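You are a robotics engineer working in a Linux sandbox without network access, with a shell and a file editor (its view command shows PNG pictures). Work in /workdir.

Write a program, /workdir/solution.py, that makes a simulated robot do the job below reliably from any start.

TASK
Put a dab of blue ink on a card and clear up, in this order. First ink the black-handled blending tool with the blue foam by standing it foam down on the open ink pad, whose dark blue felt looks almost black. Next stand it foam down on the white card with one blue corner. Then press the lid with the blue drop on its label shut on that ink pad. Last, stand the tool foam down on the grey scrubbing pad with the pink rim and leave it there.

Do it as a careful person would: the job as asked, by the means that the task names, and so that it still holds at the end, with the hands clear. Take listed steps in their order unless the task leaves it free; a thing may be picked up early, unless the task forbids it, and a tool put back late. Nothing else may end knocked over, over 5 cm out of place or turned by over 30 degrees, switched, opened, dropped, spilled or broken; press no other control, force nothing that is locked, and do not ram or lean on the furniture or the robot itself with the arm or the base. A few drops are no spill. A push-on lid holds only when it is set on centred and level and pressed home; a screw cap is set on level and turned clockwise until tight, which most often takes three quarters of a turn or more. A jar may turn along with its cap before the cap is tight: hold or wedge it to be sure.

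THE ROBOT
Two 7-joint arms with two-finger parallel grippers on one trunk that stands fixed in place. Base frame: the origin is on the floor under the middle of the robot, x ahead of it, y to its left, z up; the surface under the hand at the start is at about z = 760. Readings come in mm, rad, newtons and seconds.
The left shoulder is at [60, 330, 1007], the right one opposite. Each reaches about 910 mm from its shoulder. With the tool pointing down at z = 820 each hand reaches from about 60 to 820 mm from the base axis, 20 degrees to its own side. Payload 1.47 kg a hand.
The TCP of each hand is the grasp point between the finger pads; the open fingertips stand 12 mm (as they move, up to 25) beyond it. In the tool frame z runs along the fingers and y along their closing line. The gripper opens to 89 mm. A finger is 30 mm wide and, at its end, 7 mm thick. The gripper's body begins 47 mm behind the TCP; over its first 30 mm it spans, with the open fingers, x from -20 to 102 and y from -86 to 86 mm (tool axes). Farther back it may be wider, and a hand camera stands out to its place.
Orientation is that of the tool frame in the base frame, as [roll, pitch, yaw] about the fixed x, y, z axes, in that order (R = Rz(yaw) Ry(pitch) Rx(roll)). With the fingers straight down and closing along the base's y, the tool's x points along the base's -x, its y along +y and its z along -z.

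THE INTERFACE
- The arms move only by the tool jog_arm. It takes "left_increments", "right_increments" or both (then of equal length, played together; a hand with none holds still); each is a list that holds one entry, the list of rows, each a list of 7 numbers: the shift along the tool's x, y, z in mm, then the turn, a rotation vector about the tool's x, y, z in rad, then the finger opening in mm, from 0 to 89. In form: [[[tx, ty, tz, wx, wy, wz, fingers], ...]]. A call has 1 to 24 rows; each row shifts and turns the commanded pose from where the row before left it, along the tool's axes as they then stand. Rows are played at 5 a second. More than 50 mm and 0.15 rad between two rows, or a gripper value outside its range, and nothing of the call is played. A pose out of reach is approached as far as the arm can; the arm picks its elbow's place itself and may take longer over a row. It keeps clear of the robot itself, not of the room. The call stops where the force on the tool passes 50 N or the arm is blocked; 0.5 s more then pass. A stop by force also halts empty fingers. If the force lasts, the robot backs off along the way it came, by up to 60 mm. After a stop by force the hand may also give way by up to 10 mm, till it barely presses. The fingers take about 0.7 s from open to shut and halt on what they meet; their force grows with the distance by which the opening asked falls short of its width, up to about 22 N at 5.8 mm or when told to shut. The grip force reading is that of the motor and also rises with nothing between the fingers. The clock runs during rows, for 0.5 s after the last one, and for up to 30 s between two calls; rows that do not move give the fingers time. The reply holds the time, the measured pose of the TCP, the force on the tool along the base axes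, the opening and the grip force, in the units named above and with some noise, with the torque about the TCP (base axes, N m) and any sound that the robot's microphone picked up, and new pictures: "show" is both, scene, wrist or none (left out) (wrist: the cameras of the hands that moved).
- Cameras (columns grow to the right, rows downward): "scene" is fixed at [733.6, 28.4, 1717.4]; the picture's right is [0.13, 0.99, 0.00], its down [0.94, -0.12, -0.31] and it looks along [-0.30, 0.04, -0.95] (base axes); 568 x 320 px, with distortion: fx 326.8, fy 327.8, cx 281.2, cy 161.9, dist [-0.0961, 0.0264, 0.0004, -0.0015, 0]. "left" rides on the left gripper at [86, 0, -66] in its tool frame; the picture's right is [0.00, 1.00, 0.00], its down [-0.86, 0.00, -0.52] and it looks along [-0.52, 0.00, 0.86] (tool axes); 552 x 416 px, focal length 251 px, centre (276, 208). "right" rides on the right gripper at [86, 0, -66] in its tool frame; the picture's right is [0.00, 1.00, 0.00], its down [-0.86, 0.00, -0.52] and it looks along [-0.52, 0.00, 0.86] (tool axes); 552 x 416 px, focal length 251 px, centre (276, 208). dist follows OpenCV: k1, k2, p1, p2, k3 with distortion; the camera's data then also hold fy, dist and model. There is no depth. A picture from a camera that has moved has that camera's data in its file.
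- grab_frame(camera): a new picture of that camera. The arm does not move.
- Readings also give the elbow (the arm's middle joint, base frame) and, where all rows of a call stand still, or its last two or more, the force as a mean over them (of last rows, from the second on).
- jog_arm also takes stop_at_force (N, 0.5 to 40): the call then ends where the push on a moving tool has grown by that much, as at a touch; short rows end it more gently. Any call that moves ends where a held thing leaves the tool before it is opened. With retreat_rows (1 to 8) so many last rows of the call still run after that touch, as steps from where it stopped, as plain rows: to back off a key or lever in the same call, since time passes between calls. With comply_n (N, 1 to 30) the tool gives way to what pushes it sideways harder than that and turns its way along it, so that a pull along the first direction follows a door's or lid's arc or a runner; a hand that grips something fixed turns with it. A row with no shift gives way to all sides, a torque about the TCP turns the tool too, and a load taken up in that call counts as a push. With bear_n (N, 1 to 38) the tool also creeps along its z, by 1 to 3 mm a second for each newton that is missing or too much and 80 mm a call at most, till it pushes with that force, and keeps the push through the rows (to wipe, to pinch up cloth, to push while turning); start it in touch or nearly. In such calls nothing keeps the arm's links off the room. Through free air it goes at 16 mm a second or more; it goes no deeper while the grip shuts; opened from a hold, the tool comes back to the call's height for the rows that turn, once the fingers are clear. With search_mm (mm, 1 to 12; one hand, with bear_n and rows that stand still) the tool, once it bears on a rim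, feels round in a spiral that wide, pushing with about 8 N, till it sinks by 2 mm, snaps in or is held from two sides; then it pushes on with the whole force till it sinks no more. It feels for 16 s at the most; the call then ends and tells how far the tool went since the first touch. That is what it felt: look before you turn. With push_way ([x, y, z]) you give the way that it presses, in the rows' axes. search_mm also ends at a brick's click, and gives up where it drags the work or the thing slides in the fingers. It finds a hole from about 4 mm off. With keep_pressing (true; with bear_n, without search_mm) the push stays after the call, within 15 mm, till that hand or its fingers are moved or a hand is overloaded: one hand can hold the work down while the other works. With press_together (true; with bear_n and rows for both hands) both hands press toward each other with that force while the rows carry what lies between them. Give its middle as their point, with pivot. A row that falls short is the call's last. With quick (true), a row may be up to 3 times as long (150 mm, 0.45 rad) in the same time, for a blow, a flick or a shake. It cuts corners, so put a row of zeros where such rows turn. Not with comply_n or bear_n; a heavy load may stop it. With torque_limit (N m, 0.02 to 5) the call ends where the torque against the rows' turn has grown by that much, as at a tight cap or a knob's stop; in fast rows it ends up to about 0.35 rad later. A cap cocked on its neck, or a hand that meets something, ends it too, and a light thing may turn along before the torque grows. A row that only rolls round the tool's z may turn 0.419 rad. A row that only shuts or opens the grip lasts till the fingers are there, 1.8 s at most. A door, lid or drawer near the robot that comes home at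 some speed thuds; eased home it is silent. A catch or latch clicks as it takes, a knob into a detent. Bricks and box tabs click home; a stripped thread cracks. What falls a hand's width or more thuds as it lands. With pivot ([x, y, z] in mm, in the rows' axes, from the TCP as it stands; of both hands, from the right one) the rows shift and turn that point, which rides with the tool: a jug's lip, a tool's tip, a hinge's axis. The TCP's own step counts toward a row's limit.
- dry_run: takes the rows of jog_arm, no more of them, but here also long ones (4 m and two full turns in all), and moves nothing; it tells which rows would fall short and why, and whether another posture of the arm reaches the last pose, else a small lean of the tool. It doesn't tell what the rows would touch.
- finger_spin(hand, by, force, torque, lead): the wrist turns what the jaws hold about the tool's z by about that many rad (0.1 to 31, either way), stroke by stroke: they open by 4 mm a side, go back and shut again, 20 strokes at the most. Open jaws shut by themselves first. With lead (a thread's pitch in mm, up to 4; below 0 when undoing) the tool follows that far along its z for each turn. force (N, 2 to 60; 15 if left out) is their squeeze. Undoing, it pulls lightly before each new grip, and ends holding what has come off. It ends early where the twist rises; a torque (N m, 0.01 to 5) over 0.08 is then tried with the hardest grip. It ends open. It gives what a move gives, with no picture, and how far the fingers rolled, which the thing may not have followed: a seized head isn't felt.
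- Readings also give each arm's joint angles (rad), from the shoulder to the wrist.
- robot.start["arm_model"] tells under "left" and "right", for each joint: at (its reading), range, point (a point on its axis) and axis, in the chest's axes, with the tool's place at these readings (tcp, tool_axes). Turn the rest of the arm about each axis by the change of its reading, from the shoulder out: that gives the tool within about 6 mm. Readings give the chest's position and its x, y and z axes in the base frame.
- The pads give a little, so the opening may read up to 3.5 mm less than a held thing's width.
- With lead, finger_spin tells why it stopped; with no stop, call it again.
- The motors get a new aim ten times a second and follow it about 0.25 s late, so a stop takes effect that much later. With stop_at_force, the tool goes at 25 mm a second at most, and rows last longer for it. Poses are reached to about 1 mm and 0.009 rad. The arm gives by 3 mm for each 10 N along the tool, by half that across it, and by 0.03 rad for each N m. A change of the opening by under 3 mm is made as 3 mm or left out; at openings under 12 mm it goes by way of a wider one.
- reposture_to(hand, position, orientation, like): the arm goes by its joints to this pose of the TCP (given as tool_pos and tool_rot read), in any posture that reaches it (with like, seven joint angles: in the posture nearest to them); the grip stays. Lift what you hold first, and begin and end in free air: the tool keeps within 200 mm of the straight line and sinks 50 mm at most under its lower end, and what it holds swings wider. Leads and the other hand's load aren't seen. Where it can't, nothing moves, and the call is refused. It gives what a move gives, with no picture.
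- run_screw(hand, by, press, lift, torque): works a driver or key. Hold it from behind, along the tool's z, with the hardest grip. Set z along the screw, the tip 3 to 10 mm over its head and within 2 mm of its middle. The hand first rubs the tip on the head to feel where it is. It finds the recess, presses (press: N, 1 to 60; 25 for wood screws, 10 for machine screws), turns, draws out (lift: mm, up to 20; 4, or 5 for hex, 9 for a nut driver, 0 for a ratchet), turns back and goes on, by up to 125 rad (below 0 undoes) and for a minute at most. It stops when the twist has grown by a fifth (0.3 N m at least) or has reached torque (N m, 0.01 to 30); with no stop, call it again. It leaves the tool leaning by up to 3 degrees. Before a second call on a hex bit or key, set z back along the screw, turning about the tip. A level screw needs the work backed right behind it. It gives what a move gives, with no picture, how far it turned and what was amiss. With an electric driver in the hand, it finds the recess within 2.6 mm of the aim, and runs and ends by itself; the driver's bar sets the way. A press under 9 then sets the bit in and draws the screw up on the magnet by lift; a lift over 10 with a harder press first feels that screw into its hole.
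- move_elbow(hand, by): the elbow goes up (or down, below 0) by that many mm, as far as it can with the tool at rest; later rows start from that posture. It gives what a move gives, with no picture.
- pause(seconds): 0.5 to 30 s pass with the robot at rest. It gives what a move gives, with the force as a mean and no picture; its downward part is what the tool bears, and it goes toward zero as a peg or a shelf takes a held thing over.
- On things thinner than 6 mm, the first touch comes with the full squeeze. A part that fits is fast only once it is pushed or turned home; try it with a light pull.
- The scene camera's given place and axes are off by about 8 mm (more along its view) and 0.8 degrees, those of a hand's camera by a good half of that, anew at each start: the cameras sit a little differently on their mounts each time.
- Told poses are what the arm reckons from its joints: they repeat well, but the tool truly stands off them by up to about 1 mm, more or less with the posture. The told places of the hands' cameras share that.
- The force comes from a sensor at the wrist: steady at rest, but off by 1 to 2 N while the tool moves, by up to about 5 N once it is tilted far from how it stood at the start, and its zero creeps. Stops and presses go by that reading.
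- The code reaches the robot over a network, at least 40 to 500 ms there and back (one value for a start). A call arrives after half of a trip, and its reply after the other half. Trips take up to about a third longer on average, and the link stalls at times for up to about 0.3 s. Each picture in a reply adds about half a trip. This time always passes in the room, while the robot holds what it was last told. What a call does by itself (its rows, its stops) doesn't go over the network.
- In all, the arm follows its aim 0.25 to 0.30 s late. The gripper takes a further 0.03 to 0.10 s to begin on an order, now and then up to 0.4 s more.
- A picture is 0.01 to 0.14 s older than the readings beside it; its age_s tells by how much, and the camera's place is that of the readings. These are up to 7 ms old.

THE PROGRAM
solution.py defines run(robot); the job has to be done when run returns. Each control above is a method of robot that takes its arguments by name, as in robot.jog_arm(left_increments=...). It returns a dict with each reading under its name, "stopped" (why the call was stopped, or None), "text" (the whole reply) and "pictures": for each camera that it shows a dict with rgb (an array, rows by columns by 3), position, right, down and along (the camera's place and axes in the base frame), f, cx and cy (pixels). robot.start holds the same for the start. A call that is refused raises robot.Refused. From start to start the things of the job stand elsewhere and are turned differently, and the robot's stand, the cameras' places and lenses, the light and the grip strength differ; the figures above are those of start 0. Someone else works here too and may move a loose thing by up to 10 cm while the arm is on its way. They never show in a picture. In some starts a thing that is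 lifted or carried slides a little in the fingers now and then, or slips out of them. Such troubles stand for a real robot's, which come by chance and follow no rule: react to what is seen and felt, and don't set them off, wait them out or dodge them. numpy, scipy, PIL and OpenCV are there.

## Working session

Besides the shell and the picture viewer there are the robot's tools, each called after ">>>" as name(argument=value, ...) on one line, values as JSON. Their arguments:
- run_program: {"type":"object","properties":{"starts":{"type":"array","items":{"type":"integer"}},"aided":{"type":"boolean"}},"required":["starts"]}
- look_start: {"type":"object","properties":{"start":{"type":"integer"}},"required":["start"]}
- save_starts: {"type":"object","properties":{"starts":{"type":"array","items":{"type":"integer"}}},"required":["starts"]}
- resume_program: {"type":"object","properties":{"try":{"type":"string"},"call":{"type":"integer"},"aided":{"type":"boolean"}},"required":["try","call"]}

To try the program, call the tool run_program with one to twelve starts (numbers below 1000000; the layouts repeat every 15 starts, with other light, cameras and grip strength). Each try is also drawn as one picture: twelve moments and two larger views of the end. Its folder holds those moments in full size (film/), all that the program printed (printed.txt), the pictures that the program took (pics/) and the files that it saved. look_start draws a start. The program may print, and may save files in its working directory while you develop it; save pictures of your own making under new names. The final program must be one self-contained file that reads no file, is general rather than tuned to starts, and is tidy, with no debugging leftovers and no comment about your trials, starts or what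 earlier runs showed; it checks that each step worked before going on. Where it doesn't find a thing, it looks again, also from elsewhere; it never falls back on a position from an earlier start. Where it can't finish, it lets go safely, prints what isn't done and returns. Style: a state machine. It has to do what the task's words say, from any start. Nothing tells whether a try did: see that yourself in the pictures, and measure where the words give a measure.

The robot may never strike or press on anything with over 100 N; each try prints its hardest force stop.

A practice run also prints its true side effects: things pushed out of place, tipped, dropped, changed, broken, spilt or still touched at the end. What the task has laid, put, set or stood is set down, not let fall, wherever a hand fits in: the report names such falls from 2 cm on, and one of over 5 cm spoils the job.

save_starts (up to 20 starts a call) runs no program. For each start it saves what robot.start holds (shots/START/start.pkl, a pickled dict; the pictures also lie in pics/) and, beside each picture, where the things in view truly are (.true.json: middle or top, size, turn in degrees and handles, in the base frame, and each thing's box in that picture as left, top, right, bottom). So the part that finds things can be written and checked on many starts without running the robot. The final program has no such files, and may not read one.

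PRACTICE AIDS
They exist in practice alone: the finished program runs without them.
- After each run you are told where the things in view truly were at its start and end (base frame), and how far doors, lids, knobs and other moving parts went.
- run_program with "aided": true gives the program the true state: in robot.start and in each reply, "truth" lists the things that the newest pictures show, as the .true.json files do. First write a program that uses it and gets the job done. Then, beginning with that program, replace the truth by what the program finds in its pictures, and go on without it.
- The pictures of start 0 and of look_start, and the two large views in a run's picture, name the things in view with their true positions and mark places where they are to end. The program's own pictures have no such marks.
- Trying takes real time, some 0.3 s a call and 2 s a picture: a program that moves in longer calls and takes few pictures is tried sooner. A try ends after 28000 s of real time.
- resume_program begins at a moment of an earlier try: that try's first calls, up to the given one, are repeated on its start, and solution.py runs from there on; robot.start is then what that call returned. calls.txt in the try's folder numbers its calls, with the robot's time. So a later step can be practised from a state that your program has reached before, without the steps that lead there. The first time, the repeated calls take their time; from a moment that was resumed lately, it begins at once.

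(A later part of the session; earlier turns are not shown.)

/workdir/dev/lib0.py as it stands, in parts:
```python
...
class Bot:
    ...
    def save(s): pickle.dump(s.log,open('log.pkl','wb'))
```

>>> run_program(starts=[420000,435001,450002,465003,480004,495005,510006,525007,540008,555009,570010,585011])

```text
start 420000: the program ran to its end; ended at 308 s after 153 calls; force stops 0; side effects: none; picture: runs/044_start420000/film.png
truly, at the start (base frame, mm): blending tool for blue ink middle [703.0, -56.0, 773.0], turned -84.0 degrees; blue ink pad middle [615.0, 142.0, 768.0], turned 81.0 degrees; white card with a blue corner middle [689.0, 26.0, 761.0], its own corners [[620.0, 81.0, 760.0], [619.0, -27.0, 760.0], [759.0, -28.0, 760.0], [759.0, 80.0, 760.0]], 100% lying open; stamp scrubbing pad middle [413.0, -134.0, 767.0], turned 8.0 degrees; embosser lever middle [667.0, -740.0, 875.0], turned to -0.0 degrees (shut 0.0, open 33.0); embosser die middle [710.0, -740.0, 783.0], slid to -0.0 (shut 0.0, open 8.0); seal embosser middle [687.0, -740.0, 803.0], turned -90.0 degrees; craft heat tool middle [696.0, -535.0, 785.0], turned -90.0 degrees; heat tool switch middle [755.0, -536.0, 815.0], turned to -12.0 degrees (shut -12.0, open 12.0); ink roller middle [667.0, -420.0, 767.0], turned -90.0 degrees; blue ink pad lid middle [784.0, 201.0, 767.0], turned -64.0 degrees
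truly, at the end (base frame, mm): blending tool for blue ink middle [414.0, -133.0, 816.0], turned -161.0 degrees; white card with a blue corner middle [689.0, 27.0, 761.0], its own corners [[619.0, 81.0, 760.0], [619.0, -27.0, 760.0], [758.0, -28.0, 760.0], [759.0, 80.0, 760.0]], 100% lying open; stamp scrubbing pad middle [413.0, -134.0, 767.0], turned 8.0 degrees; cream card middle [670.0, 515.0, 761.0], its own corners [[602.0, 571.0, 760.0], [598.0, 463.0, 760.0], [738.0, 458.0, 760.0], [742.0, 566.0, 760.0]], 100% lying open; stamping platform lid middle [678.0, 730.0, 773.0], turned to -0.5 degrees (shut 0.0, open 171.0); craft heat tool middle [696.0, -535.0, 785.0], turned -90.0 degrees; ink roller middle [667.0, -420.0, 767.0], turned -90.0 degrees; stamping platform middle [681.0, 730.0, 769.0], turned -90.0 degrees; rubber roller middle [734.0, -420.0, 776.0], turned to 1.8 degrees (shut 0.0, open 360.0)
truly, parts that move: embosser lever turns from 0 (shut) to 33 (open) degrees: -0 at the start, -0 to -0 on the way, -0 at the end; embosser die slides from 0 (shut) to 8 (open) mm: -0 at the start, -0 to -0 on the way, -0 at the end; heat tool switch turns from -12 (shut) to 12 (open) degrees: -12 at the start, -12 to -12 on the way, -12 at the end; rubber roller turns from 0 (shut) to 360 (open) degrees: 1.8 at the start, 1.8 to 1.8 on the way, 1.8 at the end; stamping platform lid turns from 0 (shut) to 171 (open) degrees: -0.5 at the start, -0.5 to -0.5 on the way, -0.5 at the end
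Done: stand the tool on the ink pad
Done: stand the tool on the card
The lid snapped home.
Done: press the lid shut on the ink pad
Done: leave the tool on the scrubbing pad
All done.

start 435001: the program ran to its end; ended at 278 s after 152 calls; force stops 0; side effects: none; picture: runs/044_start435001/film.png
truly, at the start (base frame, mm): blending tool for blue ink middle [653.0, -56.0, 773.0], turned -84.0 degrees; blue ink pad middle [645.0, 158.0, 768.0], turned -59.0 degrees; white card with a blue corner middle [639.0, 26.0, 761.0], its own corners [[570.0, 81.0, 760.0], [569.0, -27.0, 760.0], [709.0, -28.0, 760.0], [709.0, 80.0, 760.0]], 100% lying open; stamp scrubbing pad middle [630.0, -244.0, 767.0], turned 73.0 degrees; blue foam pad middle [692.0, -51.0, 779.0], turned -84.0 degrees; ink roller middle [617.0, -420.0, 767.0], turned -90.0 degrees; rubber roller middle [684.0, -420.0, 776.0], turned to 1.8 degrees (shut 0.0, open 360.0); blue ink pad lid middle [734.0, 201.0, 767.0], turned -64.0 degrees; rubber stamp middle [855.0, -250.0, 772.0], turned -76.0 degrees; black ink pad lid middle [854.0, -115.0, 772.0], turned -106.0 degrees; craft heat tool middle [646.0, -535.0, 785.0], turned -90.0 degrees; black ink pad middle [854.0, -115.0, 768.0], turned -106.0 degrees; heat tool switch middle [705.0, -536.0, 815.0], turned to -12.0 degrees (shut -12.0, open 12.0); star stamp middle [855.0, -340.0, 772.0], turned -117.0 degrees
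truly, at the end (base frame, mm): blending tool for blue ink middle [629.0, -243.0, 816.0], turned -171.0 degrees; blue ink pad middle [646.0, 164.0, 768.0], turned -58.0 degrees; white card with a blue corner middle [639.0, 26.0, 761.0], its own corners [[570.0, 81.0, 760.0], [569.0, -27.0, 760.0], [709.0, -28.0, 760.0], [709.0, 80.0, 760.0]], 100% lying open; stamp scrubbing pad middle [630.0, -244.0, 767.0], turned 73.0 degrees; cream card middle [620.0, 515.0, 761.0], its own corners [[552.0, 571.0, 760.0], [548.0, 463.0, 760.0], [688.0, 458.0, 760.0], [692.0, 566.0, 760.0]], 100% lying open; craft heat tool middle [646.0, -535.0, 785.0], turned -90.0 degrees; stamping platform lid middle [628.0, 730.0, 773.0], turned to -0.5 degrees (shut 0.0, open 171.0); stamping platform middle [631.0, 730.0, 769.0], turned -90.0 degrees; ink roller middle [617.0, -420.0, 767.0], turned -90.0 degrees; rubber roller middle [684.0, -420.0, 776.0], turned to 1.8 degrees (shut 0.0, open 360.0)
truly, parts that move: rubber roller turns from 0 (shut) to 360 (open) degrees: 1.8 at the start, 1.8 to 1.8 on the way, 1.8 at the end; heat tool switch turns from -12 (shut) to 12 (open) degrees: -12 at the start, -12 to -12 on the way, -12 at the end; stamping platform lid turns from 0 (shut) to 171 (open) degrees: -0.5 at the start, -0.5 to -0.5 on the way, -0.5 at the end
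Done: stand the tool on the ink pad
Done: stand the tool on the card
The lid snapped home.
Done: press the lid shut on the ink pad
Done: leave the tool on the scrubbing pad
All done.

start 450002: the program ran to its end; ended at 338 s after 157 calls; force stops 0; side effects: none; picture: runs/044_start450002/film.png
truly, at the start (base frame, mm): blending tool for blue ink middle [703.0, -106.0, 773.0], turned -84.0 degrees; blue ink pad middle [587.0, 107.0, 768.0], turned 49.0 degrees; white card with a blue corner middle [689.0, -24.0, 761.0], its own corners [[620.0, 31.0, 760.0], [619.0, -77.0, 760.0], [759.0, -78.0, 760.0], [759.0, 30.0, 760.0]], 100% lying open; stamp scrubbing pad middle [447.0, -162.0, 767.0], turned 32.0 degrees; blue foam pad middle [742.0, -101.0, 779.0], turned -84.0 degrees
truly, at the end (base frame, mm): blending tool for blue ink middle [445.0, -159.0, 816.0], turned -146.0 degrees; white card with a blue corner middle [689.0, -23.0, 761.0], its own corners [[619.0, 31.0, 760.0], [619.0, -77.0, 760.0], [759.0, -78.0, 760.0], [759.0, 30.0, 760.0]], 100% lying open; stamp scrubbing pad middle [447.0, -162.0, 767.0], turned 32.0 degrees; embosser lever middle [667.0, -790.0, 875.0], turned to -0.0 degrees (shut 0.0, open 33.0); stamping platform lid middle [678.0, 680.0, 773.0], turned to -0.5 degrees (shut 0.0, open 171.0); ink roller middle [667.0, -470.0, 767.0], turned -90.0 degrees; stamping platform middle [681.0, 680.0, 769.0], turned -90.0 degrees; craft heat tool middle [696.0, -585.0, 785.0], turned -90.0 degrees; cream card middle [670.0, 465.0, 761.0], its own corners [[602.0, 521.0, 760.0], [598.0, 413.0, 760.0], [738.0, 408.0, 760.0], [742.0, 516.0, 760.0]], 100% lying open; heat tool switch middle [755.0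, -586.0, 815.0], turned to -12.0 degrees (shut -12.0, open 12.0); seal embosser middle [687.0, -790.0, 803.0], turned -90.0 degrees; rubber roller middle [734.0, -470.0, 776.0], turned to 1.8 degrees (shut 0.0, open 360.0); embosser die middle [710.0, -790.0, 783.0], slid to -0.0 (shut 0.0, open 8.0)
truly, parts that move: embosser lever turns from 0 (shut) to 33 (open) degrees: -0 at the start, -0 to -0 on the way, -0 at the end; heat tool switch turns from -12 (shut) to 12 (open) degrees: -12 at the start, -12 to -12 on the way, -12 at the end; embosser die slides from 0 (shut) to 8 (open) mm: -0 at the start, -0 to -0 on the way, -0 at the end; rubber roller turns from 0 (shut) to 360 (open) degrees: 1.8 at the start, 1.8 to 1.8 on the way, 1.8 at the end; stamping platform lid turns from 0 (shut) to 171 (open) degrees: -0.5 at the start, -0.5 to -0.5 on the way, -0.5 at the end
Done: stand the tool on the ink pad
Done: stand the tool on the card
The lid snapped home.
Done: press the lid shut on the ink pad
Done: leave the tool on the scrubbing pad
All done.

start 465003: the program ran to its end; ended at 294 s after 154 calls; force stops 0; side effects: none; picture: runs/044_start465003/film.png
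truly, at the start (base frame, mm): blending tool for blue ink middle [703.0, -106.0, 773.0], turned -84.0 degrees; blue ink pad middle [645.0, 119.0, 768.0], turned -163.0 degrees; white card with a blue corner middle [689.0, -24.0, 761.0], its own corners [[620.0, 31.0, 760.0], [619.0, -77.0, 760.0], [759.0, -78.0, 760.0], [759.0, 30.0, 760.0]], 100% lying open; stamp scrubbing pad middle [570.0, -329.0, 767.0], turned 46.0 degrees; ink roller middle [667.0, -470.0, 767.0], turned -90.0 degrees; blue foam pad middle [742.0, -101.0, 779.0], turned -84.0 degrees; rubber roller middle [734.0, -470.0, 776.0], turned to 1.8 degrees (shut 0.0, open 360.0); blue ink pad lid middle [784.0, 151.0, 767.0], turned -64.0 degrees
truly, at the end (base frame, mm): blending tool for blue ink middle [569.0, -329.0, 816.0], turned -162.0 degrees; white card with a blue corner middle [689.0, -24.0, 761.0], its own corners [[620.0, 31.0, 760.0], [619.0, -77.0, 760.0], [759.0, -78.0, 760.0], [759.0, 30.0, 760.0]], 100% lying open; stamp scrubbing pad middle [570.0, -329.0, 767.0], turned 46.0 degrees; stamping platform lid middle [678.0, 680.0, 773.0], turned to -0.5 degrees (shut 0.0, open 171.0); ink roller middle [667.0, -470.0, 767.0], turned -90.0 degrees; stamping platform middle [681.0, 680.0, 769.0], turned -90.0 degrees; craft heat tool middle [696.0, -585.0, 785.0], turned -90.0 degrees; cream card middle [670.0, 465.0, 761.0], its own corners [[602.0, 521.0, 760.0], [598.0, 413.0, 760.0], [738.0, 408.0, 760.0], [742.0, 516.0, 760.0]], 100% lying open; blue foam pad middle [569.0, -329.0, 777.0], turned -162.0 degrees; rubber roller middle [734.0, -470.0, 776.0], turned to 1.8 degrees (shut 0.0, open 360.0)
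truly, parts that move: rubber roller turns from 0 (shut) to 360 (open) degrees: 1.8 at the start, 1.8 to 1.8 on the way, 1.8 at the end; heat tool switch turns from -12 (shut) to 12 (open) degrees: -12 at the start, -12 to -12 on the way, -12 at the end; stamping platform lid turns from 0 (shut) to 171 (open) degrees: -0.5 at the start, -0.5 to -0.5 on the way, -0.5 at the end
Done: stand the tool on the ink pad
Done: stand the tool on the card
The lid snapped home.
Done: press the lid shut on the ink pad
Done: leave the tool on the scrubbing pad
All done.

start 480004: the program ran to its end; ended at 356 s after 176 calls; force stops 0; side effects: none; picture: runs/044_start480004/film.png
truly, at the start (base frame, mm): blending tool for blue ink middle [753.0, -156.0, 773.0], turned -84.0 degrees; blue ink pad middle [690.0, 43.0, 768.0], turned -124.0 degrees; white card with a blue corner middle [739.0, -74.0, 761.0], its own corners [[670.0, -19.0, 760.0], [669.0, -127.0, 760.0], [809.0, -128.0, 760.0], [809.0, -20.0, 760.0]], 100% lying open; stamp scrubbing pad middle [655.0, -255.0, 767.0], turned -171.0 degrees; cream card middle [720.0, 415.0, 761.0], its own corners [[652.0, 471.0, 760.0], [648.0, 363.0, 760.0], [788.0, 358.0, 760.0], [792.0, 466.0, 760.0]], 100% lying open; blue ink pad lid middle [834.0, 101.0, 767.0], turned -64.0 degrees; ink roller middle [717.0, -520.0, 767.0], turned -90.0 degrees; white gift tag blank middle [885.0, 280.0, 761.0], its own corners [[846.0, 311.0, 760.0], [840.0, 257.0, 760.0], [925.0, 249.0, 760.0], [930.0, 302.0, 760.0]], 100% lying open; blue foam pad middle [791.0, -151.0, 779.0], turned -84.0 degrees; kraft gift tag blank middle [882.0, 370.0, 761.0], its own corners [[837.0, 393.0, 760.0], [842.0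, 339.0, 760.0], [927.0, 347.0, 760.0], [922.0, 400.0, 760.0]], 100% lying open; rubber roller middle [784.0, -520.0, 776.0], turned to 1.8 degrees (shut 0.0, open 360.0); red ink pad lid middle [950.0, 155.0, 772.0], turned -79.0 degrees; red ink pad middle [950.0, 155.0, 768.0], turned -79.0 degrees
truly, at the end (base frame, mm): blending tool for blue ink middle [653.0, -258.0, 816.0], turned -167.0 degrees; white card with a blue corner middle [739.0, -74.0, 761.0], its own corners [[669.0, -19.0, 760.0], [669.0, -127.0, 760.0], [809.0, -128.0, 760.0], [809.0, -20.0, 760.0]], 100% lying open; stamp scrubbing pad middle [655.0, -255.0, 767.0], turned -171.0 degrees; ink roller middle [717.0, -520.0, 767.0], turned -90.0 degrees; stamping platform lid middle [728.0, 630.0, 773.0], turned to -0.5 degrees (shut 0.0, open 171.0); stamping platform middle [731.0, 630.0, 769.0], turned -90.0 degrees; craft heat tool middle [746.0, -635.0, 785.0], turned -90.0 degrees; cream card middle [720.0, 415.0, 761.0], its own corners [[652.0, 471.0, 760.0], [648.0, 363.0, 760.0], [788.0, 358.0, 760.0], [792.0, 466.0, 760.0]], 100% lying open; heat tool switch middle [805.0, -636.0, 815.0], turned to -12.0 degrees (shut -12.0, open 12.0)
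truly, parts that move: rubber roller turns from 0 (shut) to 360 (open) degrees: 1.8 at the start, 1.8 to 1.8 on the way, 1.8 at the end; heat tool switch turns from -12 (shut) to 12 (open) degrees: -12 at the start, -12 to -12 on the way, -12 at the end; stamping platform lid turns from 0 (shut) to 171 (open) degrees: -0.5 at the start, -0.5 to -0.5 on the way, -0.5 at the end
Done: stand the tool on the ink pad
Done: stand the tool on the card
seat_lid: the lid slipped out of the fingers
The lid snapped home.
Done: press the lid shut on the ink pad
Done: leave the tool on the scrubbing pad
All done.

start 495005: the program ran to its end; ended at 305 s after 154 calls; force stops 0; side effects: none; picture: runs/044_start495005/film.png
truly, at the start (base frame, mm): blending tool for blue ink middle [703.0, -106.0, 773.0], turned -84.0 degrees; blue ink pad middle [588.0, 119.0, 768.0], turned -48.0 degrees; white card with a blue corner middle [689.0, -24.0, 761.0], its own corners [[620.0, 31.0, 760.0], [619.0, -77.0, 760.0], [759.0, -78.0, 760.0], [759.0, 30.0, 760.0]], 100% lying open; stamp scrubbing pad middle [477.0, -239.0, 767.0], turned 93.0 degrees; blue foam pad middle [742.0, -101.0, 779.0], turned -84.0 degrees; ink roller middle [667.0, -470.0, 767.0], turned -90.0 degrees
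truly, at the end (base frame, mm): blending tool for blue ink middle [480.0, -237.0, 816.0], turned -154.0 degrees; white card with a blue corner middle [689.0, -23.0, 761.0], its own corners [[620.0, 31.0, 760.0], [619.0, -77.0, 760.0], [759.0, -78.0, 760.0], [759.0, 30.0, 760.0]], 100% lying open; stamp scrubbing pad middle [477.0, -239.0, 767.0], turned 93.0 degrees; stamping platform lid middle [678.0, 680.0, 773.0], turned to -0.5 degrees (shut 0.0, open 171.0); ink roller middle [667.0, -470.0, 767.0], turned -90.0 degrees; stamping platform middle [681.0, 680.0, 769.0], turned -90.0 degrees; craft heat tool middle [696.0, -585.0, 785.0], turned -90.0 degrees; cream card middle [670.0, 465.0, 761.0], its own corners [[602.0, 521.0, 760.0], [598.0, 413.0, 760.0], [738.0, 408.0, 760.0], [742.0, 516.0, 760.0]], 100% lying open; blue foam pad middle [480.0, -237.0, 777.0], turned -154.0 degrees
truly, parts that move: heat tool switch turns from -12 (shut) to 12 (open) degrees: -12 at the start, -12 to -12 on the way, -12 at the end; rubber roller turns from 0 (shut) to 360 (open) degrees: 1.8 at the start, 1.8 to 1.8 on the way, 1.8 at the end; stamping platform lid turns from 0 (shut) to 171 (open) degrees: -0.5 at the start, -0.5 to -0.5 on the way, -0.5 at the end
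Done: stand the tool on the ink pad
Done: stand the tool on the card
The lid snapped home.
Done: press the lid shut on the ink pad
Done: leave the tool on the scrubbing pad
All done.

start 510006: the program ran to its end; ended at 322 s after 154 calls; force stops 0; side effects: none; picture: runs/044_start510006/film.png
truly, at the start (base frame, mm): blending tool for blue ink middle [703.0, -106.0, 773.0], turned -84.0 degrees; blue ink pad middle [609.0, 91.0, 768.0], turned 124.0 degrees; white card with a blue corner middle [689.0, -23.0, 761.0], its own corners [[620.0, 31.0, 760.0], [619.0, -77.0, 760.0], [759.0, -78.0, 760.0], [759.0, 30.0, 760.0]], 100% lying open; stamp scrubbing pad middle [486.0, -268.0, 767.0], turned -133.0 degrees; embosser lever middle [668.0, -790.0, 875.0], turned to -0.0 degrees (shut 0.0, open 33.0); blue ink pad lid middle [784.0, 151.0, 767.0], turned -64.0 degrees
truly, at the end (base frame, mm): blending tool for blue ink middle [485.0, -270.0, 816.0], turned -155.0 degrees; white card with a blue corner middle [689.0, -23.0, 761.0], its own corners [[619.0, 31.0, 760.0], [619.0, -77.0, 760.0], [759.0, -78.0, 760.0], [759.0, 30.0, 760.0]], 100% lying open; stamp scrubbing pad middle [486.0, -268.0, 767.0], turned -133.0 degrees; stamping platform lid middle [678.0, 680.0, 773.0], turned to -0.5 degrees (shut 0.0, open 171.0); ink roller middle [667.0, -470.0, 767.0], turned -90.0 degrees; stamping platform middle [681.0, 680.0, 769.0], turned -90.0 degrees; craft heat tool middle [696.0, -585.0, 785.0], turned -90.0 degrees; cream card middle [670.0, 465.0, 761.0], its own corners [[602.0, 521.0, 760.0], [598.0, 413.0, 760.0], [738.0, 409.0, 760.0], [742.0, 517.0, 760.0]], 100% lying open; blue foam pad middle [485.0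, -270.0, 777.0], turned -155.0 degrees; seal embosser middle [687.0, -790.0, 803.0], turned -90.0 degrees; rubber roller middle [735.0, -470.0, 776.0], turned to 1.8 degrees (shut 0.0, open 360.0)
truly, parts that move: embosser lever turns from 0 (shut) to 33 (open) degrees: -0 at the start, -0 to -0 on the way, -0 at the end; heat tool switch turns from -12 (shut) to 12 (open) degrees: -12 at the start, -12 to -12 on the way, -12 at the end; rubber roller turns from 0 (shut) to 360 (open) degrees: 1.8 at the start, 1.8 to 1.8 on the way, 1.8 at the end; embosser die slides from 0 (shut) to 8 (open) mm: -0 at the start, -0 to -0 on the way, -0 at the end; stamping platform lid turns from 0 (shut) to 171 (open) degrees: -0.5 at the start, -0.5 to -0.5 on the way, -0.5 at the end
Done: stand the tool on the ink pad
Done: stand the tool on the card
The lid snapped home.
Done: press the lid shut on the ink pad
Done: leave the tool on the scrubbing pad
All done.

start 525007: the program ran to its end; ended at 336 s after 160 calls; force stops 0; side effects: none; picture: runs/044_start525007/film.png
truly, at the start (base frame, mm): blending tool for blue ink middle [753.0, -156.0, 773.0], turned -84.0 degrees; blue ink pad middle [665.0, 48.0, 768.0], turned -7.0 degrees; white card with a blue corner middle [739.0, -74.0, 761.0], its own corners [[670.0, -19.0, 760.0], [669.0, -127.0, 760.0], [809.0, -128.0, 760.0], [809.0, -20.0, 760.0]], 100% lying open; stamp scrubbing pad middle [577.0, -208.0, 767.0], turned -161.0 degrees; blue ink pad lid middle [834.0, 101.0, 767.0], turned -64.0 degrees
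truly, at the end (base frame, mm): blending tool for blue ink middle [577.0, -208.0, 816.0], turned -163.0 degrees; white card with a blue corner middle [739.0, -74.0, 761.0], its own corners [[669.0, -19.0, 760.0], [669.0, -127.0, 760.0], [809.0, -128.0, 760.0], [809.0, -20.0, 760.0]], 100% lying open; stamp scrubbing pad middle [577.0, -208.0, 767.0], turned -161.0 degrees; ink roller middle [717.0, -520.0, 767.0], turned -90.0 degrees; embosser lever middle [717.0, -840.0, 875.0], turned to -0.0 degrees (shut 0.0, open 33.0); craft heat tool middle [746.0, -635.0, 785.0], turned -90.0 degrees; cream card middle [720.0, 415.0, 761.0], its own corners [[652.0, 471.0, 760.0], [648.0, 363.0, 760.0], [788.0, 358.0, 760.0], [792.0, 466.0, 760.0]], 100% lying open; heat tool switch middle [805.0, -636.0, 815.0], turned to -12.0 degrees (shut -12.0, open 12.0)
truly, parts that move: embosser lever turns from 0 (shut) to 33 (open) degrees: -0 at the start, -0 to -0 on the way, -0 at the end; heat tool switch turns from -12 (shut) to 12 (open) degrees: -12 at the start, -12 to -12 on the way, -12 at the end; rubber roller turns from 0 (shut) to 360 (open) degrees: 1.8 at the start, 1.8 to 1.8 on the way, 1.8 at the end; stamping platform lid turns from 0 (shut) to 171 (open) degrees: -0.5 at the start, -0.5 to -0.5 on the way, -0.5 at the end
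Done: stand the tool on the ink pad
Done: stand the tool on the card
The lid snapped home.
Done: press the lid shut on the ink pad
Done: leave the tool on the scrubbing pad
All done.

start 540008: the program ran to its end; ended at 342 s after 155 calls; force stops 0; side effects: none; picture: runs/044_start540008/film.png
truly, at the start (base frame, mm): blending tool for blue ink middle [753.0, -106.0, 773.0], turned -84.0 degrees; blue ink pad middle [698.0, 98.0, 768.0], turned 51.0 degrees; white card with a blue corner middle [739.0, -24.0, 761.0], its own corners [[670.0, 31.0, 760.0], [669.0, -77.0, 760.0], [809.0, -78.0, 760.0], [809.0, 30.0, 760.0]], 100% lying open; stamp scrubbing pad middle [517.0, -241.0, 767.0], turned 21.0 degrees; ink roller middle [717.0, -470.0, 767.0], turned -90.0 degrees
truly, at the end (base frame, mm): 
truly, parts that move: heat tool switch turns from -12 (shut) to 12 (open) degrees: -12 at the start, -12 to -12 on the way, -12 at the end; stamping platform lid turns from 0 (shut) to 171 (open) degrees: -0.5 at the start, -0.5 to -0.5 on the way, -0.5 at the end; rubber roller turns from 0 (shut) to 360 (open) degrees: 1.8 at the start, 1.8 to 1.8 on the way, 1.8 at the end
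Done: stand the tool on the ink pad
Done: stand the tool on the card
The lid snapped home.
Done: press the lid shut on the ink pad
Done: leave the tool on the scrubbing pad
All done.

start 555009: the program ran to its end; ended at 310 s after 160 calls; force stops 0; side effects: none; picture: runs/044_start555009/film.png
truly, at the start (base frame, mm): blending tool for blue ink middle [653.0, -156.0, 773.0], turned -84.0 degrees; blue ink pad middle [578.0, 59.0, 768.0], turned -98.0 degrees; white card with a blue corner middle [639.0, -74.0, 761.0], its own corners [[570.0, -19.0, 760.0], [569.0, -127.0, 760.0], [709.0, -128.0, 760.0], [709.0, -20.0, 760.0]], 100% lying open; stamp scrubbing pad middle [424.0, -340.0, 767.0], turned 88.0 degrees; blue ink pad lid middle [734.0, 101.0, 767.0], turned -64.0 degrees; blue foam pad middle [691.0, -151.0, 779.0], turned -84.0 degrees; cream card middle [620.0, 415.0, 761.0], its own corners [[552.0, 471.0, 760.0], [548.0, 363.0, 760.0], [688.0, 358.0, 760.0], [692.0, 466.0, 760.0]], 100% lying open
truly, at the end (base frame, mm): 
truly, parts that move: embosser lever turns from 0 (shut) to 33 (open) degrees: -0 at the start, -0 to -0 on the way, -0 at the end; heat tool switch turns from -12 (shut) to 12 (open) degrees: -12 at the start, -12 to -12 on the way, -12 at the end; rubber roller turns from 0 (shut) to 360 (open) degrees: 1.8 at the start, 1.8 to 1.8 on the way, 1.8 at the end; embosser die slides from 0 (shut) to 8 (open) mm: -0 at the start, -0 to -0 on the way, -0 at the end; stamping platform lid turns from 0 (shut) to 171 (open) degrees: -0.5 at the start, -0.5 to -0.5 on the way, -0.5 at the end; tool stand turntable turns from 0 (shut) to 360 (open) degrees: -0 at the start, -0 to -0 on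 the way, -0 at the end
Done: stand the tool on the ink pad
Done: stand the tool on the card
The lid snapped home.
Done: press the lid shut on the ink pad
Done: leave the tool on the scrubbing pad
All done.

start 570010: the program ran to its end; ended at 308 s after 161 calls; force stops 0; side effects: none; picture: runs/044_start570010/film.png
truly, at the start (base frame, mm): blending tool for blue ink middle [753.0, -156.0, 773.0], turned -84.0 degrees; blue ink pad middle [745.0, 58.0, 768.0], turned -59.0 degrees; white card with a blue corner middle [739.0, -74.0, 761.0], its own corners [[670.0, -19.0, 760.0], [669.0, -127.0, 760.0], [809.0, -128.0, 760.0], [809.0, -20.0, 760.0]], 100% lying open; stamp scrubbing pad middle [596.0, -200.0, 767.0], turned 160.0 degrees
truly, at the end (base frame, mm): blending tool for blue ink middle [596.0, -202.0, 816.0], turned 176.0 degrees; white card with a blue corner middle [739.0, -74.0, 761.0], its own corners [[669.0, -19.0, 760.0], [669.0, -127.0, 760.0], [809.0, -128.0, 760.0], [809.0, -20.0, 760.0]], 100% lying open; stamp scrubbing pad middle [596.0, -200.0, 767.0], turned 160.0 degrees; ink roller middle [717.0, -520.0, 767.0], turned -90.0 degrees; stamping platform lid middle [728.0, 630.0, 773.0], turned to -0.5 degrees (shut 0.0, open 171.0); stamping platform middle [731.0, 630.0, 769.0], turned -90.0 degrees; craft heat tool middle [746.0, -635.0, 785.0], turned -90.0 degrees; cream card middle [720.0, 415.0, 761.0], its own corners [[652.0, 471.0, 760.0], [648.0, 363.0, 760.0], [788.0, 358.0, 760.0], [792.0, 466.0, 760.0]], 100% lying open; heat tool switch middle [805.0, -636.0, 815.0], turned to -12.0 degrees (shut -12.0, open 12.0)
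truly, parts that move: heat tool switch turns from -12 (shut) to 12 (open) degrees: -12 at the start, -12 to -12 on the way, -12 at the end; rubber roller turns from 0 (shut) to 360 (open) degrees: 1.8 at the start, 1.8 to 1.8 on the way, 1.8 at the end; stamping platform lid turns from 0 (shut) to 171 (open) degrees: -0.5 at the start, -0.5 to -0.5 on the way, -0.5 at the end
Done: stand the tool on the ink pad
Done: stand the tool on the card
The lid snapped home.
Done: press the lid shut on the ink pad
Done: leave the tool on the scrubbing pad
All done.

start 585011: the program ran to its end; ended at 299 s after 159 calls; force stops 0; side effects: none; picture: runs/044_start585011/film.png
truly, at the start (base frame, mm): blending tool for blue ink middle [703.0, -106.0, 773.0], turned -84.0 degrees; blue ink pad middle [634.0, 89.0, 768.0], turned 81.0 degrees; white card with a blue corner middle [689.0, -24.0, 761.0], its own corners [[620.0, 31.0, 760.0], [619.0, -77.0, 760.0], [759.0, -78.0, 760.0], [759.0, 30.0, 760.0]], 100% lying open; stamp scrubbing pad middle [532.0, -141.0, 767.0], turned 14.0 degrees; blue ink pad lid middle [784.0, 151.0, 767.0], turned -64.0 degrees
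truly, at the end (base frame, mm): blending tool for blue ink middle [530.0, -144.0, 816.0], turned -163.0 degrees; blue ink pad middle [630.0, 92.0, 768.0], turned 81.0 degrees; white card with a blue corner middle [689.0, -24.0, 761.0], its own corners [[620.0, 31.0, 760.0], [619.0, -77.0, 760.0], [759.0, -78.0, 760.0], [759.0, 30.0, 760.0]], 100% lying open; stamp scrubbing pad middle [532.0, -141.0, 767.0], turned 14.0 degrees; embosser lever middle [667.0, -790.0, 875.0], turned to -0.0 degrees (shut 0.0, open 33.0); stamping platform lid middle [678.0, 680.0, 773.0], turned to -0.5 degrees (shut 0.0, open 171.0); ink roller middle [667.0, -470.0, 767.0], turned -90.0 degrees; stamping platform middle [681.0, 680.0, 769.0], turned -90.0 degrees; craft heat tool middle [696.0, -585.0, 785.0], turned -90.0 degrees; cream card middle [670.0, 465.0, 761.0], its own corners [[602.0, 521.0, 760.0], [598.0, 413.0, 760.0], [738.0, 408.0, 760.0], [742.0, 516.0, 760.0]], 100% lying open; heat tool switch middle [755.0, -586.0, 815.0], turned to -12.0 degrees (shut -12.0, open 12.0); seal embosser middle [687.0, -790.0, 803.0], turned -90.0 degrees; embosser die middle [710.0, -790.0, 783.0], slid to -0.0 (shut 0.0, open 8.0); rubber roller middle [734.0, -470.0, 776.0], turned to 1.8 degrees (shut 0.0, open 360.0)
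truly, parts that move: embosser lever turns from 0 (shut) to 33 (open) degrees: -0 at the start, -0 to -0 on the way, -0 at the end; heat tool switch turns from -12 (shut) to 12 (open) degrees: -12 at the start, -12 to -12 on the way, -12 at the end; embosser die slides from 0 (shut) to 8 (open) mm: -0 at the start, -0 to -0 on the way, -0 at the end; rubber roller turns from 0 (shut) to 360 (open) degrees: 1.8 at the start, 1.8 to 1.8 on the way, 1.8 at the end; stamping platform lid turns from 0 (shut) to 171 (open) degrees: -0.5 at the start, -0.5 to -0.5 on the way, -0.5 at the end
Done: stand the tool on the ink pad
Done: stand the tool on the card
The lid snapped home.
Done: press the lid shut on the ink pad
Done: leave the tool on the scrubbing pad
All done.
```

```bash
cd /workdir && cat dev/ends.py dev/dab.py; python dev/ends.py 044; python dev/dab.py 044
```

```text
import sys,glob,re,os
from PIL import Image,ImageDraw
runs=[d for p in sys.argv[1:] for d in sorted(glob.glob(f'/workdir/runs/{p}*'))]
W,H=300,226
sheet=Image.new('RGB',(W*3+362,H*len(runs)))
for r,d in enumerate(runs):
    pics=sorted(f for f in glob.glob(d+'/pics/*.png') if not os.path.basename(f).startswith('000'))
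    num=[int(os.path.basename(f)[:3]) for f in pics]
    k=max(range(len(pics)//2,len(pics)),key=lambda i:num[i]-num[i-1])
    ims=[pics[min(17,len(pics)-1)],pics[k],pics[-1]]
    for c,f in enumerate(ims):
        im=Image.open(f).convert('RGB'); im=im.crop((126,90,426,316)); sheet.paste(im,(c*W,r*H))
    end=Image.open(sorted(glob.glob(d+'/film/*'))[-1]).convert('RGB').crop((110,90,560,371)).resize((362,H),Image.LANCZOS)
    sheet.paste(end,(3*W,r*H))
    ImageDraw.Draw(sheet).text((3,r*H+3),os.path.basename(d),fill='yellow')
sheet.save('/workdir/dev/ends.png')
import glob,sys,re,os
import numpy as np, cv2
from PIL import Image
def dab(d):
    e=np.array(Image.open(sorted(glob.glob(d+'/film/*'))[-1]).convert('RGB'))
    m=(e.min(2)>185).astype(np.uint8); m[:, :200]=0; m[:,450:]=0; m[:120]=0;m[340:]=0
    n,l,st,ce=cv2.connectedComponentsWithStats(m); k=1+st[1:,4].argmax()
    mask=np.zeros_like(m); cv2.fillConvexPoly(mask,cv2.convexHull(np.argwhere(l==k)[:,::-1].astype(np.int32)),1)
    inner=cv2.distanceTransform(mask,cv2.DIST_L2,5); core=inner>0.5*inner.max()
    r=cv2.blur(e[...,0].astype(np.float32),(5,5)); w=np.median(r[inner>4])
    return w, w-r[core].min()
if __name__=='__main__':
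  for p in sys.argv[1:]:
    for d in sorted(glob.glob(f'/workdir/runs/{p}*')):
        w,c=dab(d); extra=''
        if os.path.exists(d+'/moves.txt'):
            L=open(d+'/moves.txt').read().split('\n')
            t=lambda l:float(re.search(r' t ([\d.]+)',l).group(1))
            T=[i for i,l in enumerate(L) if 'place_tool' in l and 'stopped' in l]
            for i in T[:2]:
                g=[j for j in range(i+1,len(L)) if 'place_tool' in L[j] and 'grip 0' in L[j]]
                extra+=f" | F {re.search(r' F (.*?) T',L[i]).group(1)} off {re.search(r'off (.*?) F',L[i]).group(1)} stood {t(L[g[0]])-t(L[i]) if g else 0:.0f}s"
        print(os.path.basename(d),f'white {w:.0f} dab {c:.0f}',extra)
044_start420000 white 250 dab 64 
044_start435001 white 250 dab 26 
044_start450002 white 255 dab 29 
044_start465003 white 247 dab 19 
044_start480004 white 252 dab 79 
044_start495005 white 250 dab 2 
044_start510006 white 244 dab 64 
044_start525007 white 242 dab 22 
044_start540008 white 250 dab 29 
044_start555009 white 253 dab 16 
044_start570010 white 247 dab 58 
044_start585011 white 247 dab 65 
```

View /workdir/dev/ends.png

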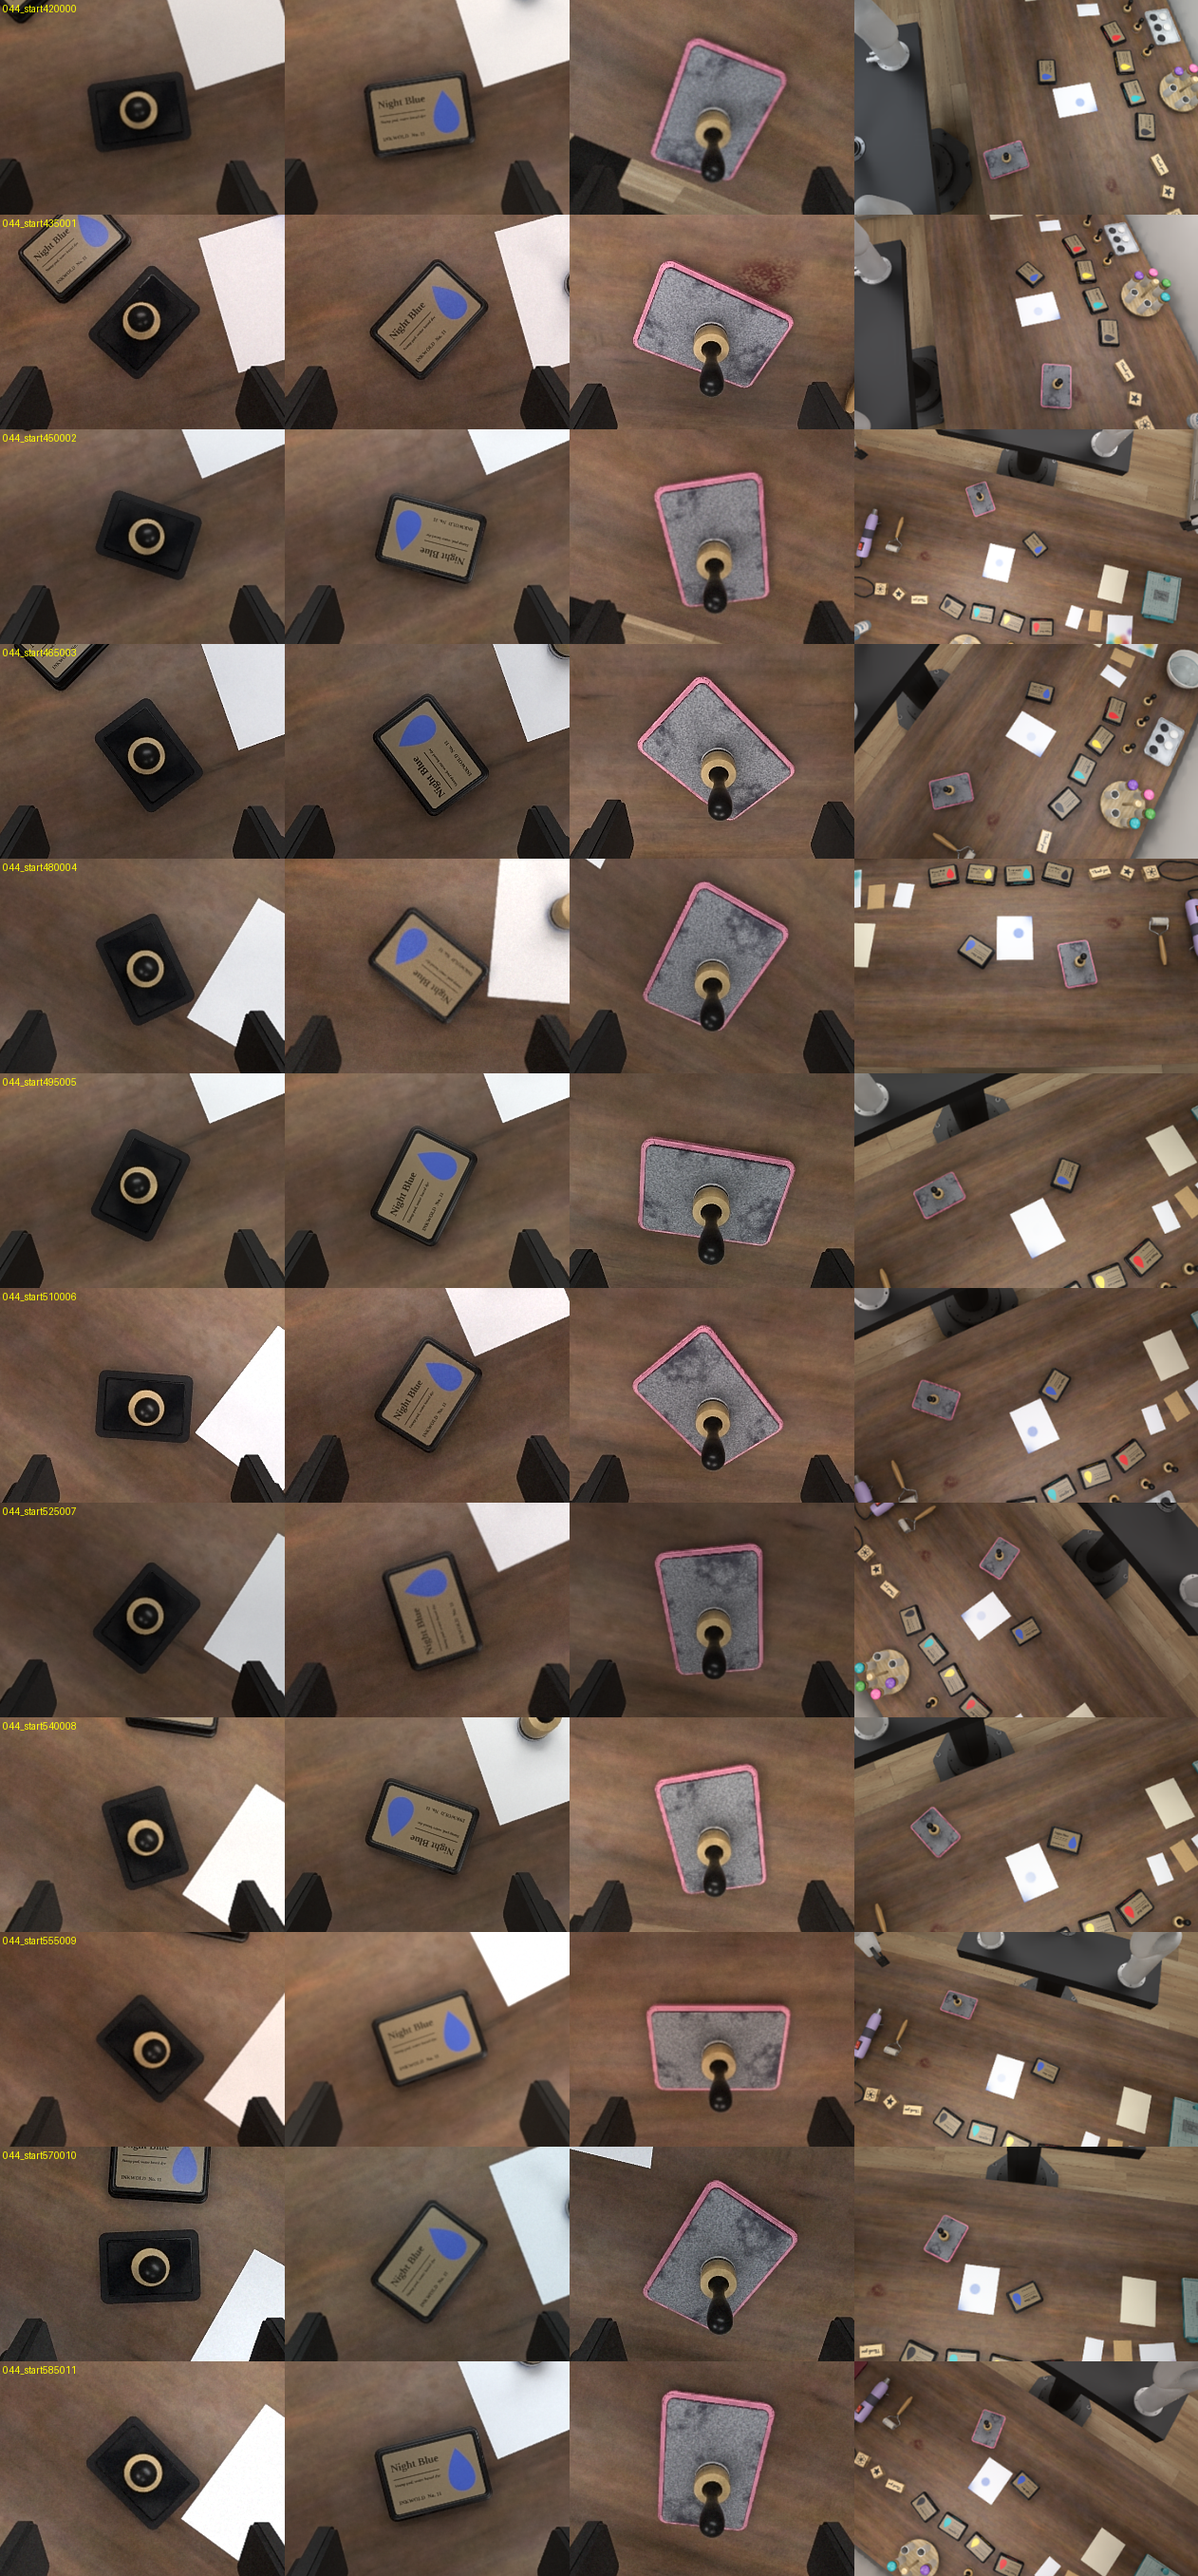

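```bash
cd /workdir && cat > dev/cards.py <<'EOF'
import glob,sys,os
import numpy as np, cv2
from PIL import Image
rows=[]
for p in sys.argv[1:]:
  for d in sorted(glob.glob(f'/workdir/runs/{p}*')):
    e=np.array(Image.open(sorted(glob.glob(d+'/film/*'))[-1]).convert('RGB'))
    m=((e.min(2)>185)&(e[...,2].astype(int)>e[...,0].astype(int)-14)).astype(np.uint8); m[:, :200]=0; m[:,450:]=0; m[:120]=0;m[340:]=0
    n,l,st,ce=cv2.connectedComponentsWithStats(m); k=1+st[1:,4].argmax(); x,y=ce[k].astype(int)
    c=cv2.resize(e[y-45:y+45,x-45:x+45],(225,225),interpolation=cv2.INTER_CUBIC)
    g=np.clip((c.astype(float)-215)*6.3,0,255).astype(np.uint8)
    cv2.putText(c,d.split('start')[-1],(3,15),0,0.5,(255,255,0),1); rows.append(np.vstack([c,g]))
while len(rows)%6: rows.append(0*rows[0])
Image.fromarray(np.vstack([np.hstack(rows[k:k+6]) for k in range(0,len(rows),6)])).save('/workdir/dev/m0.png')
EOF
python dev/cards.py 044
```

```text
(no output)
```

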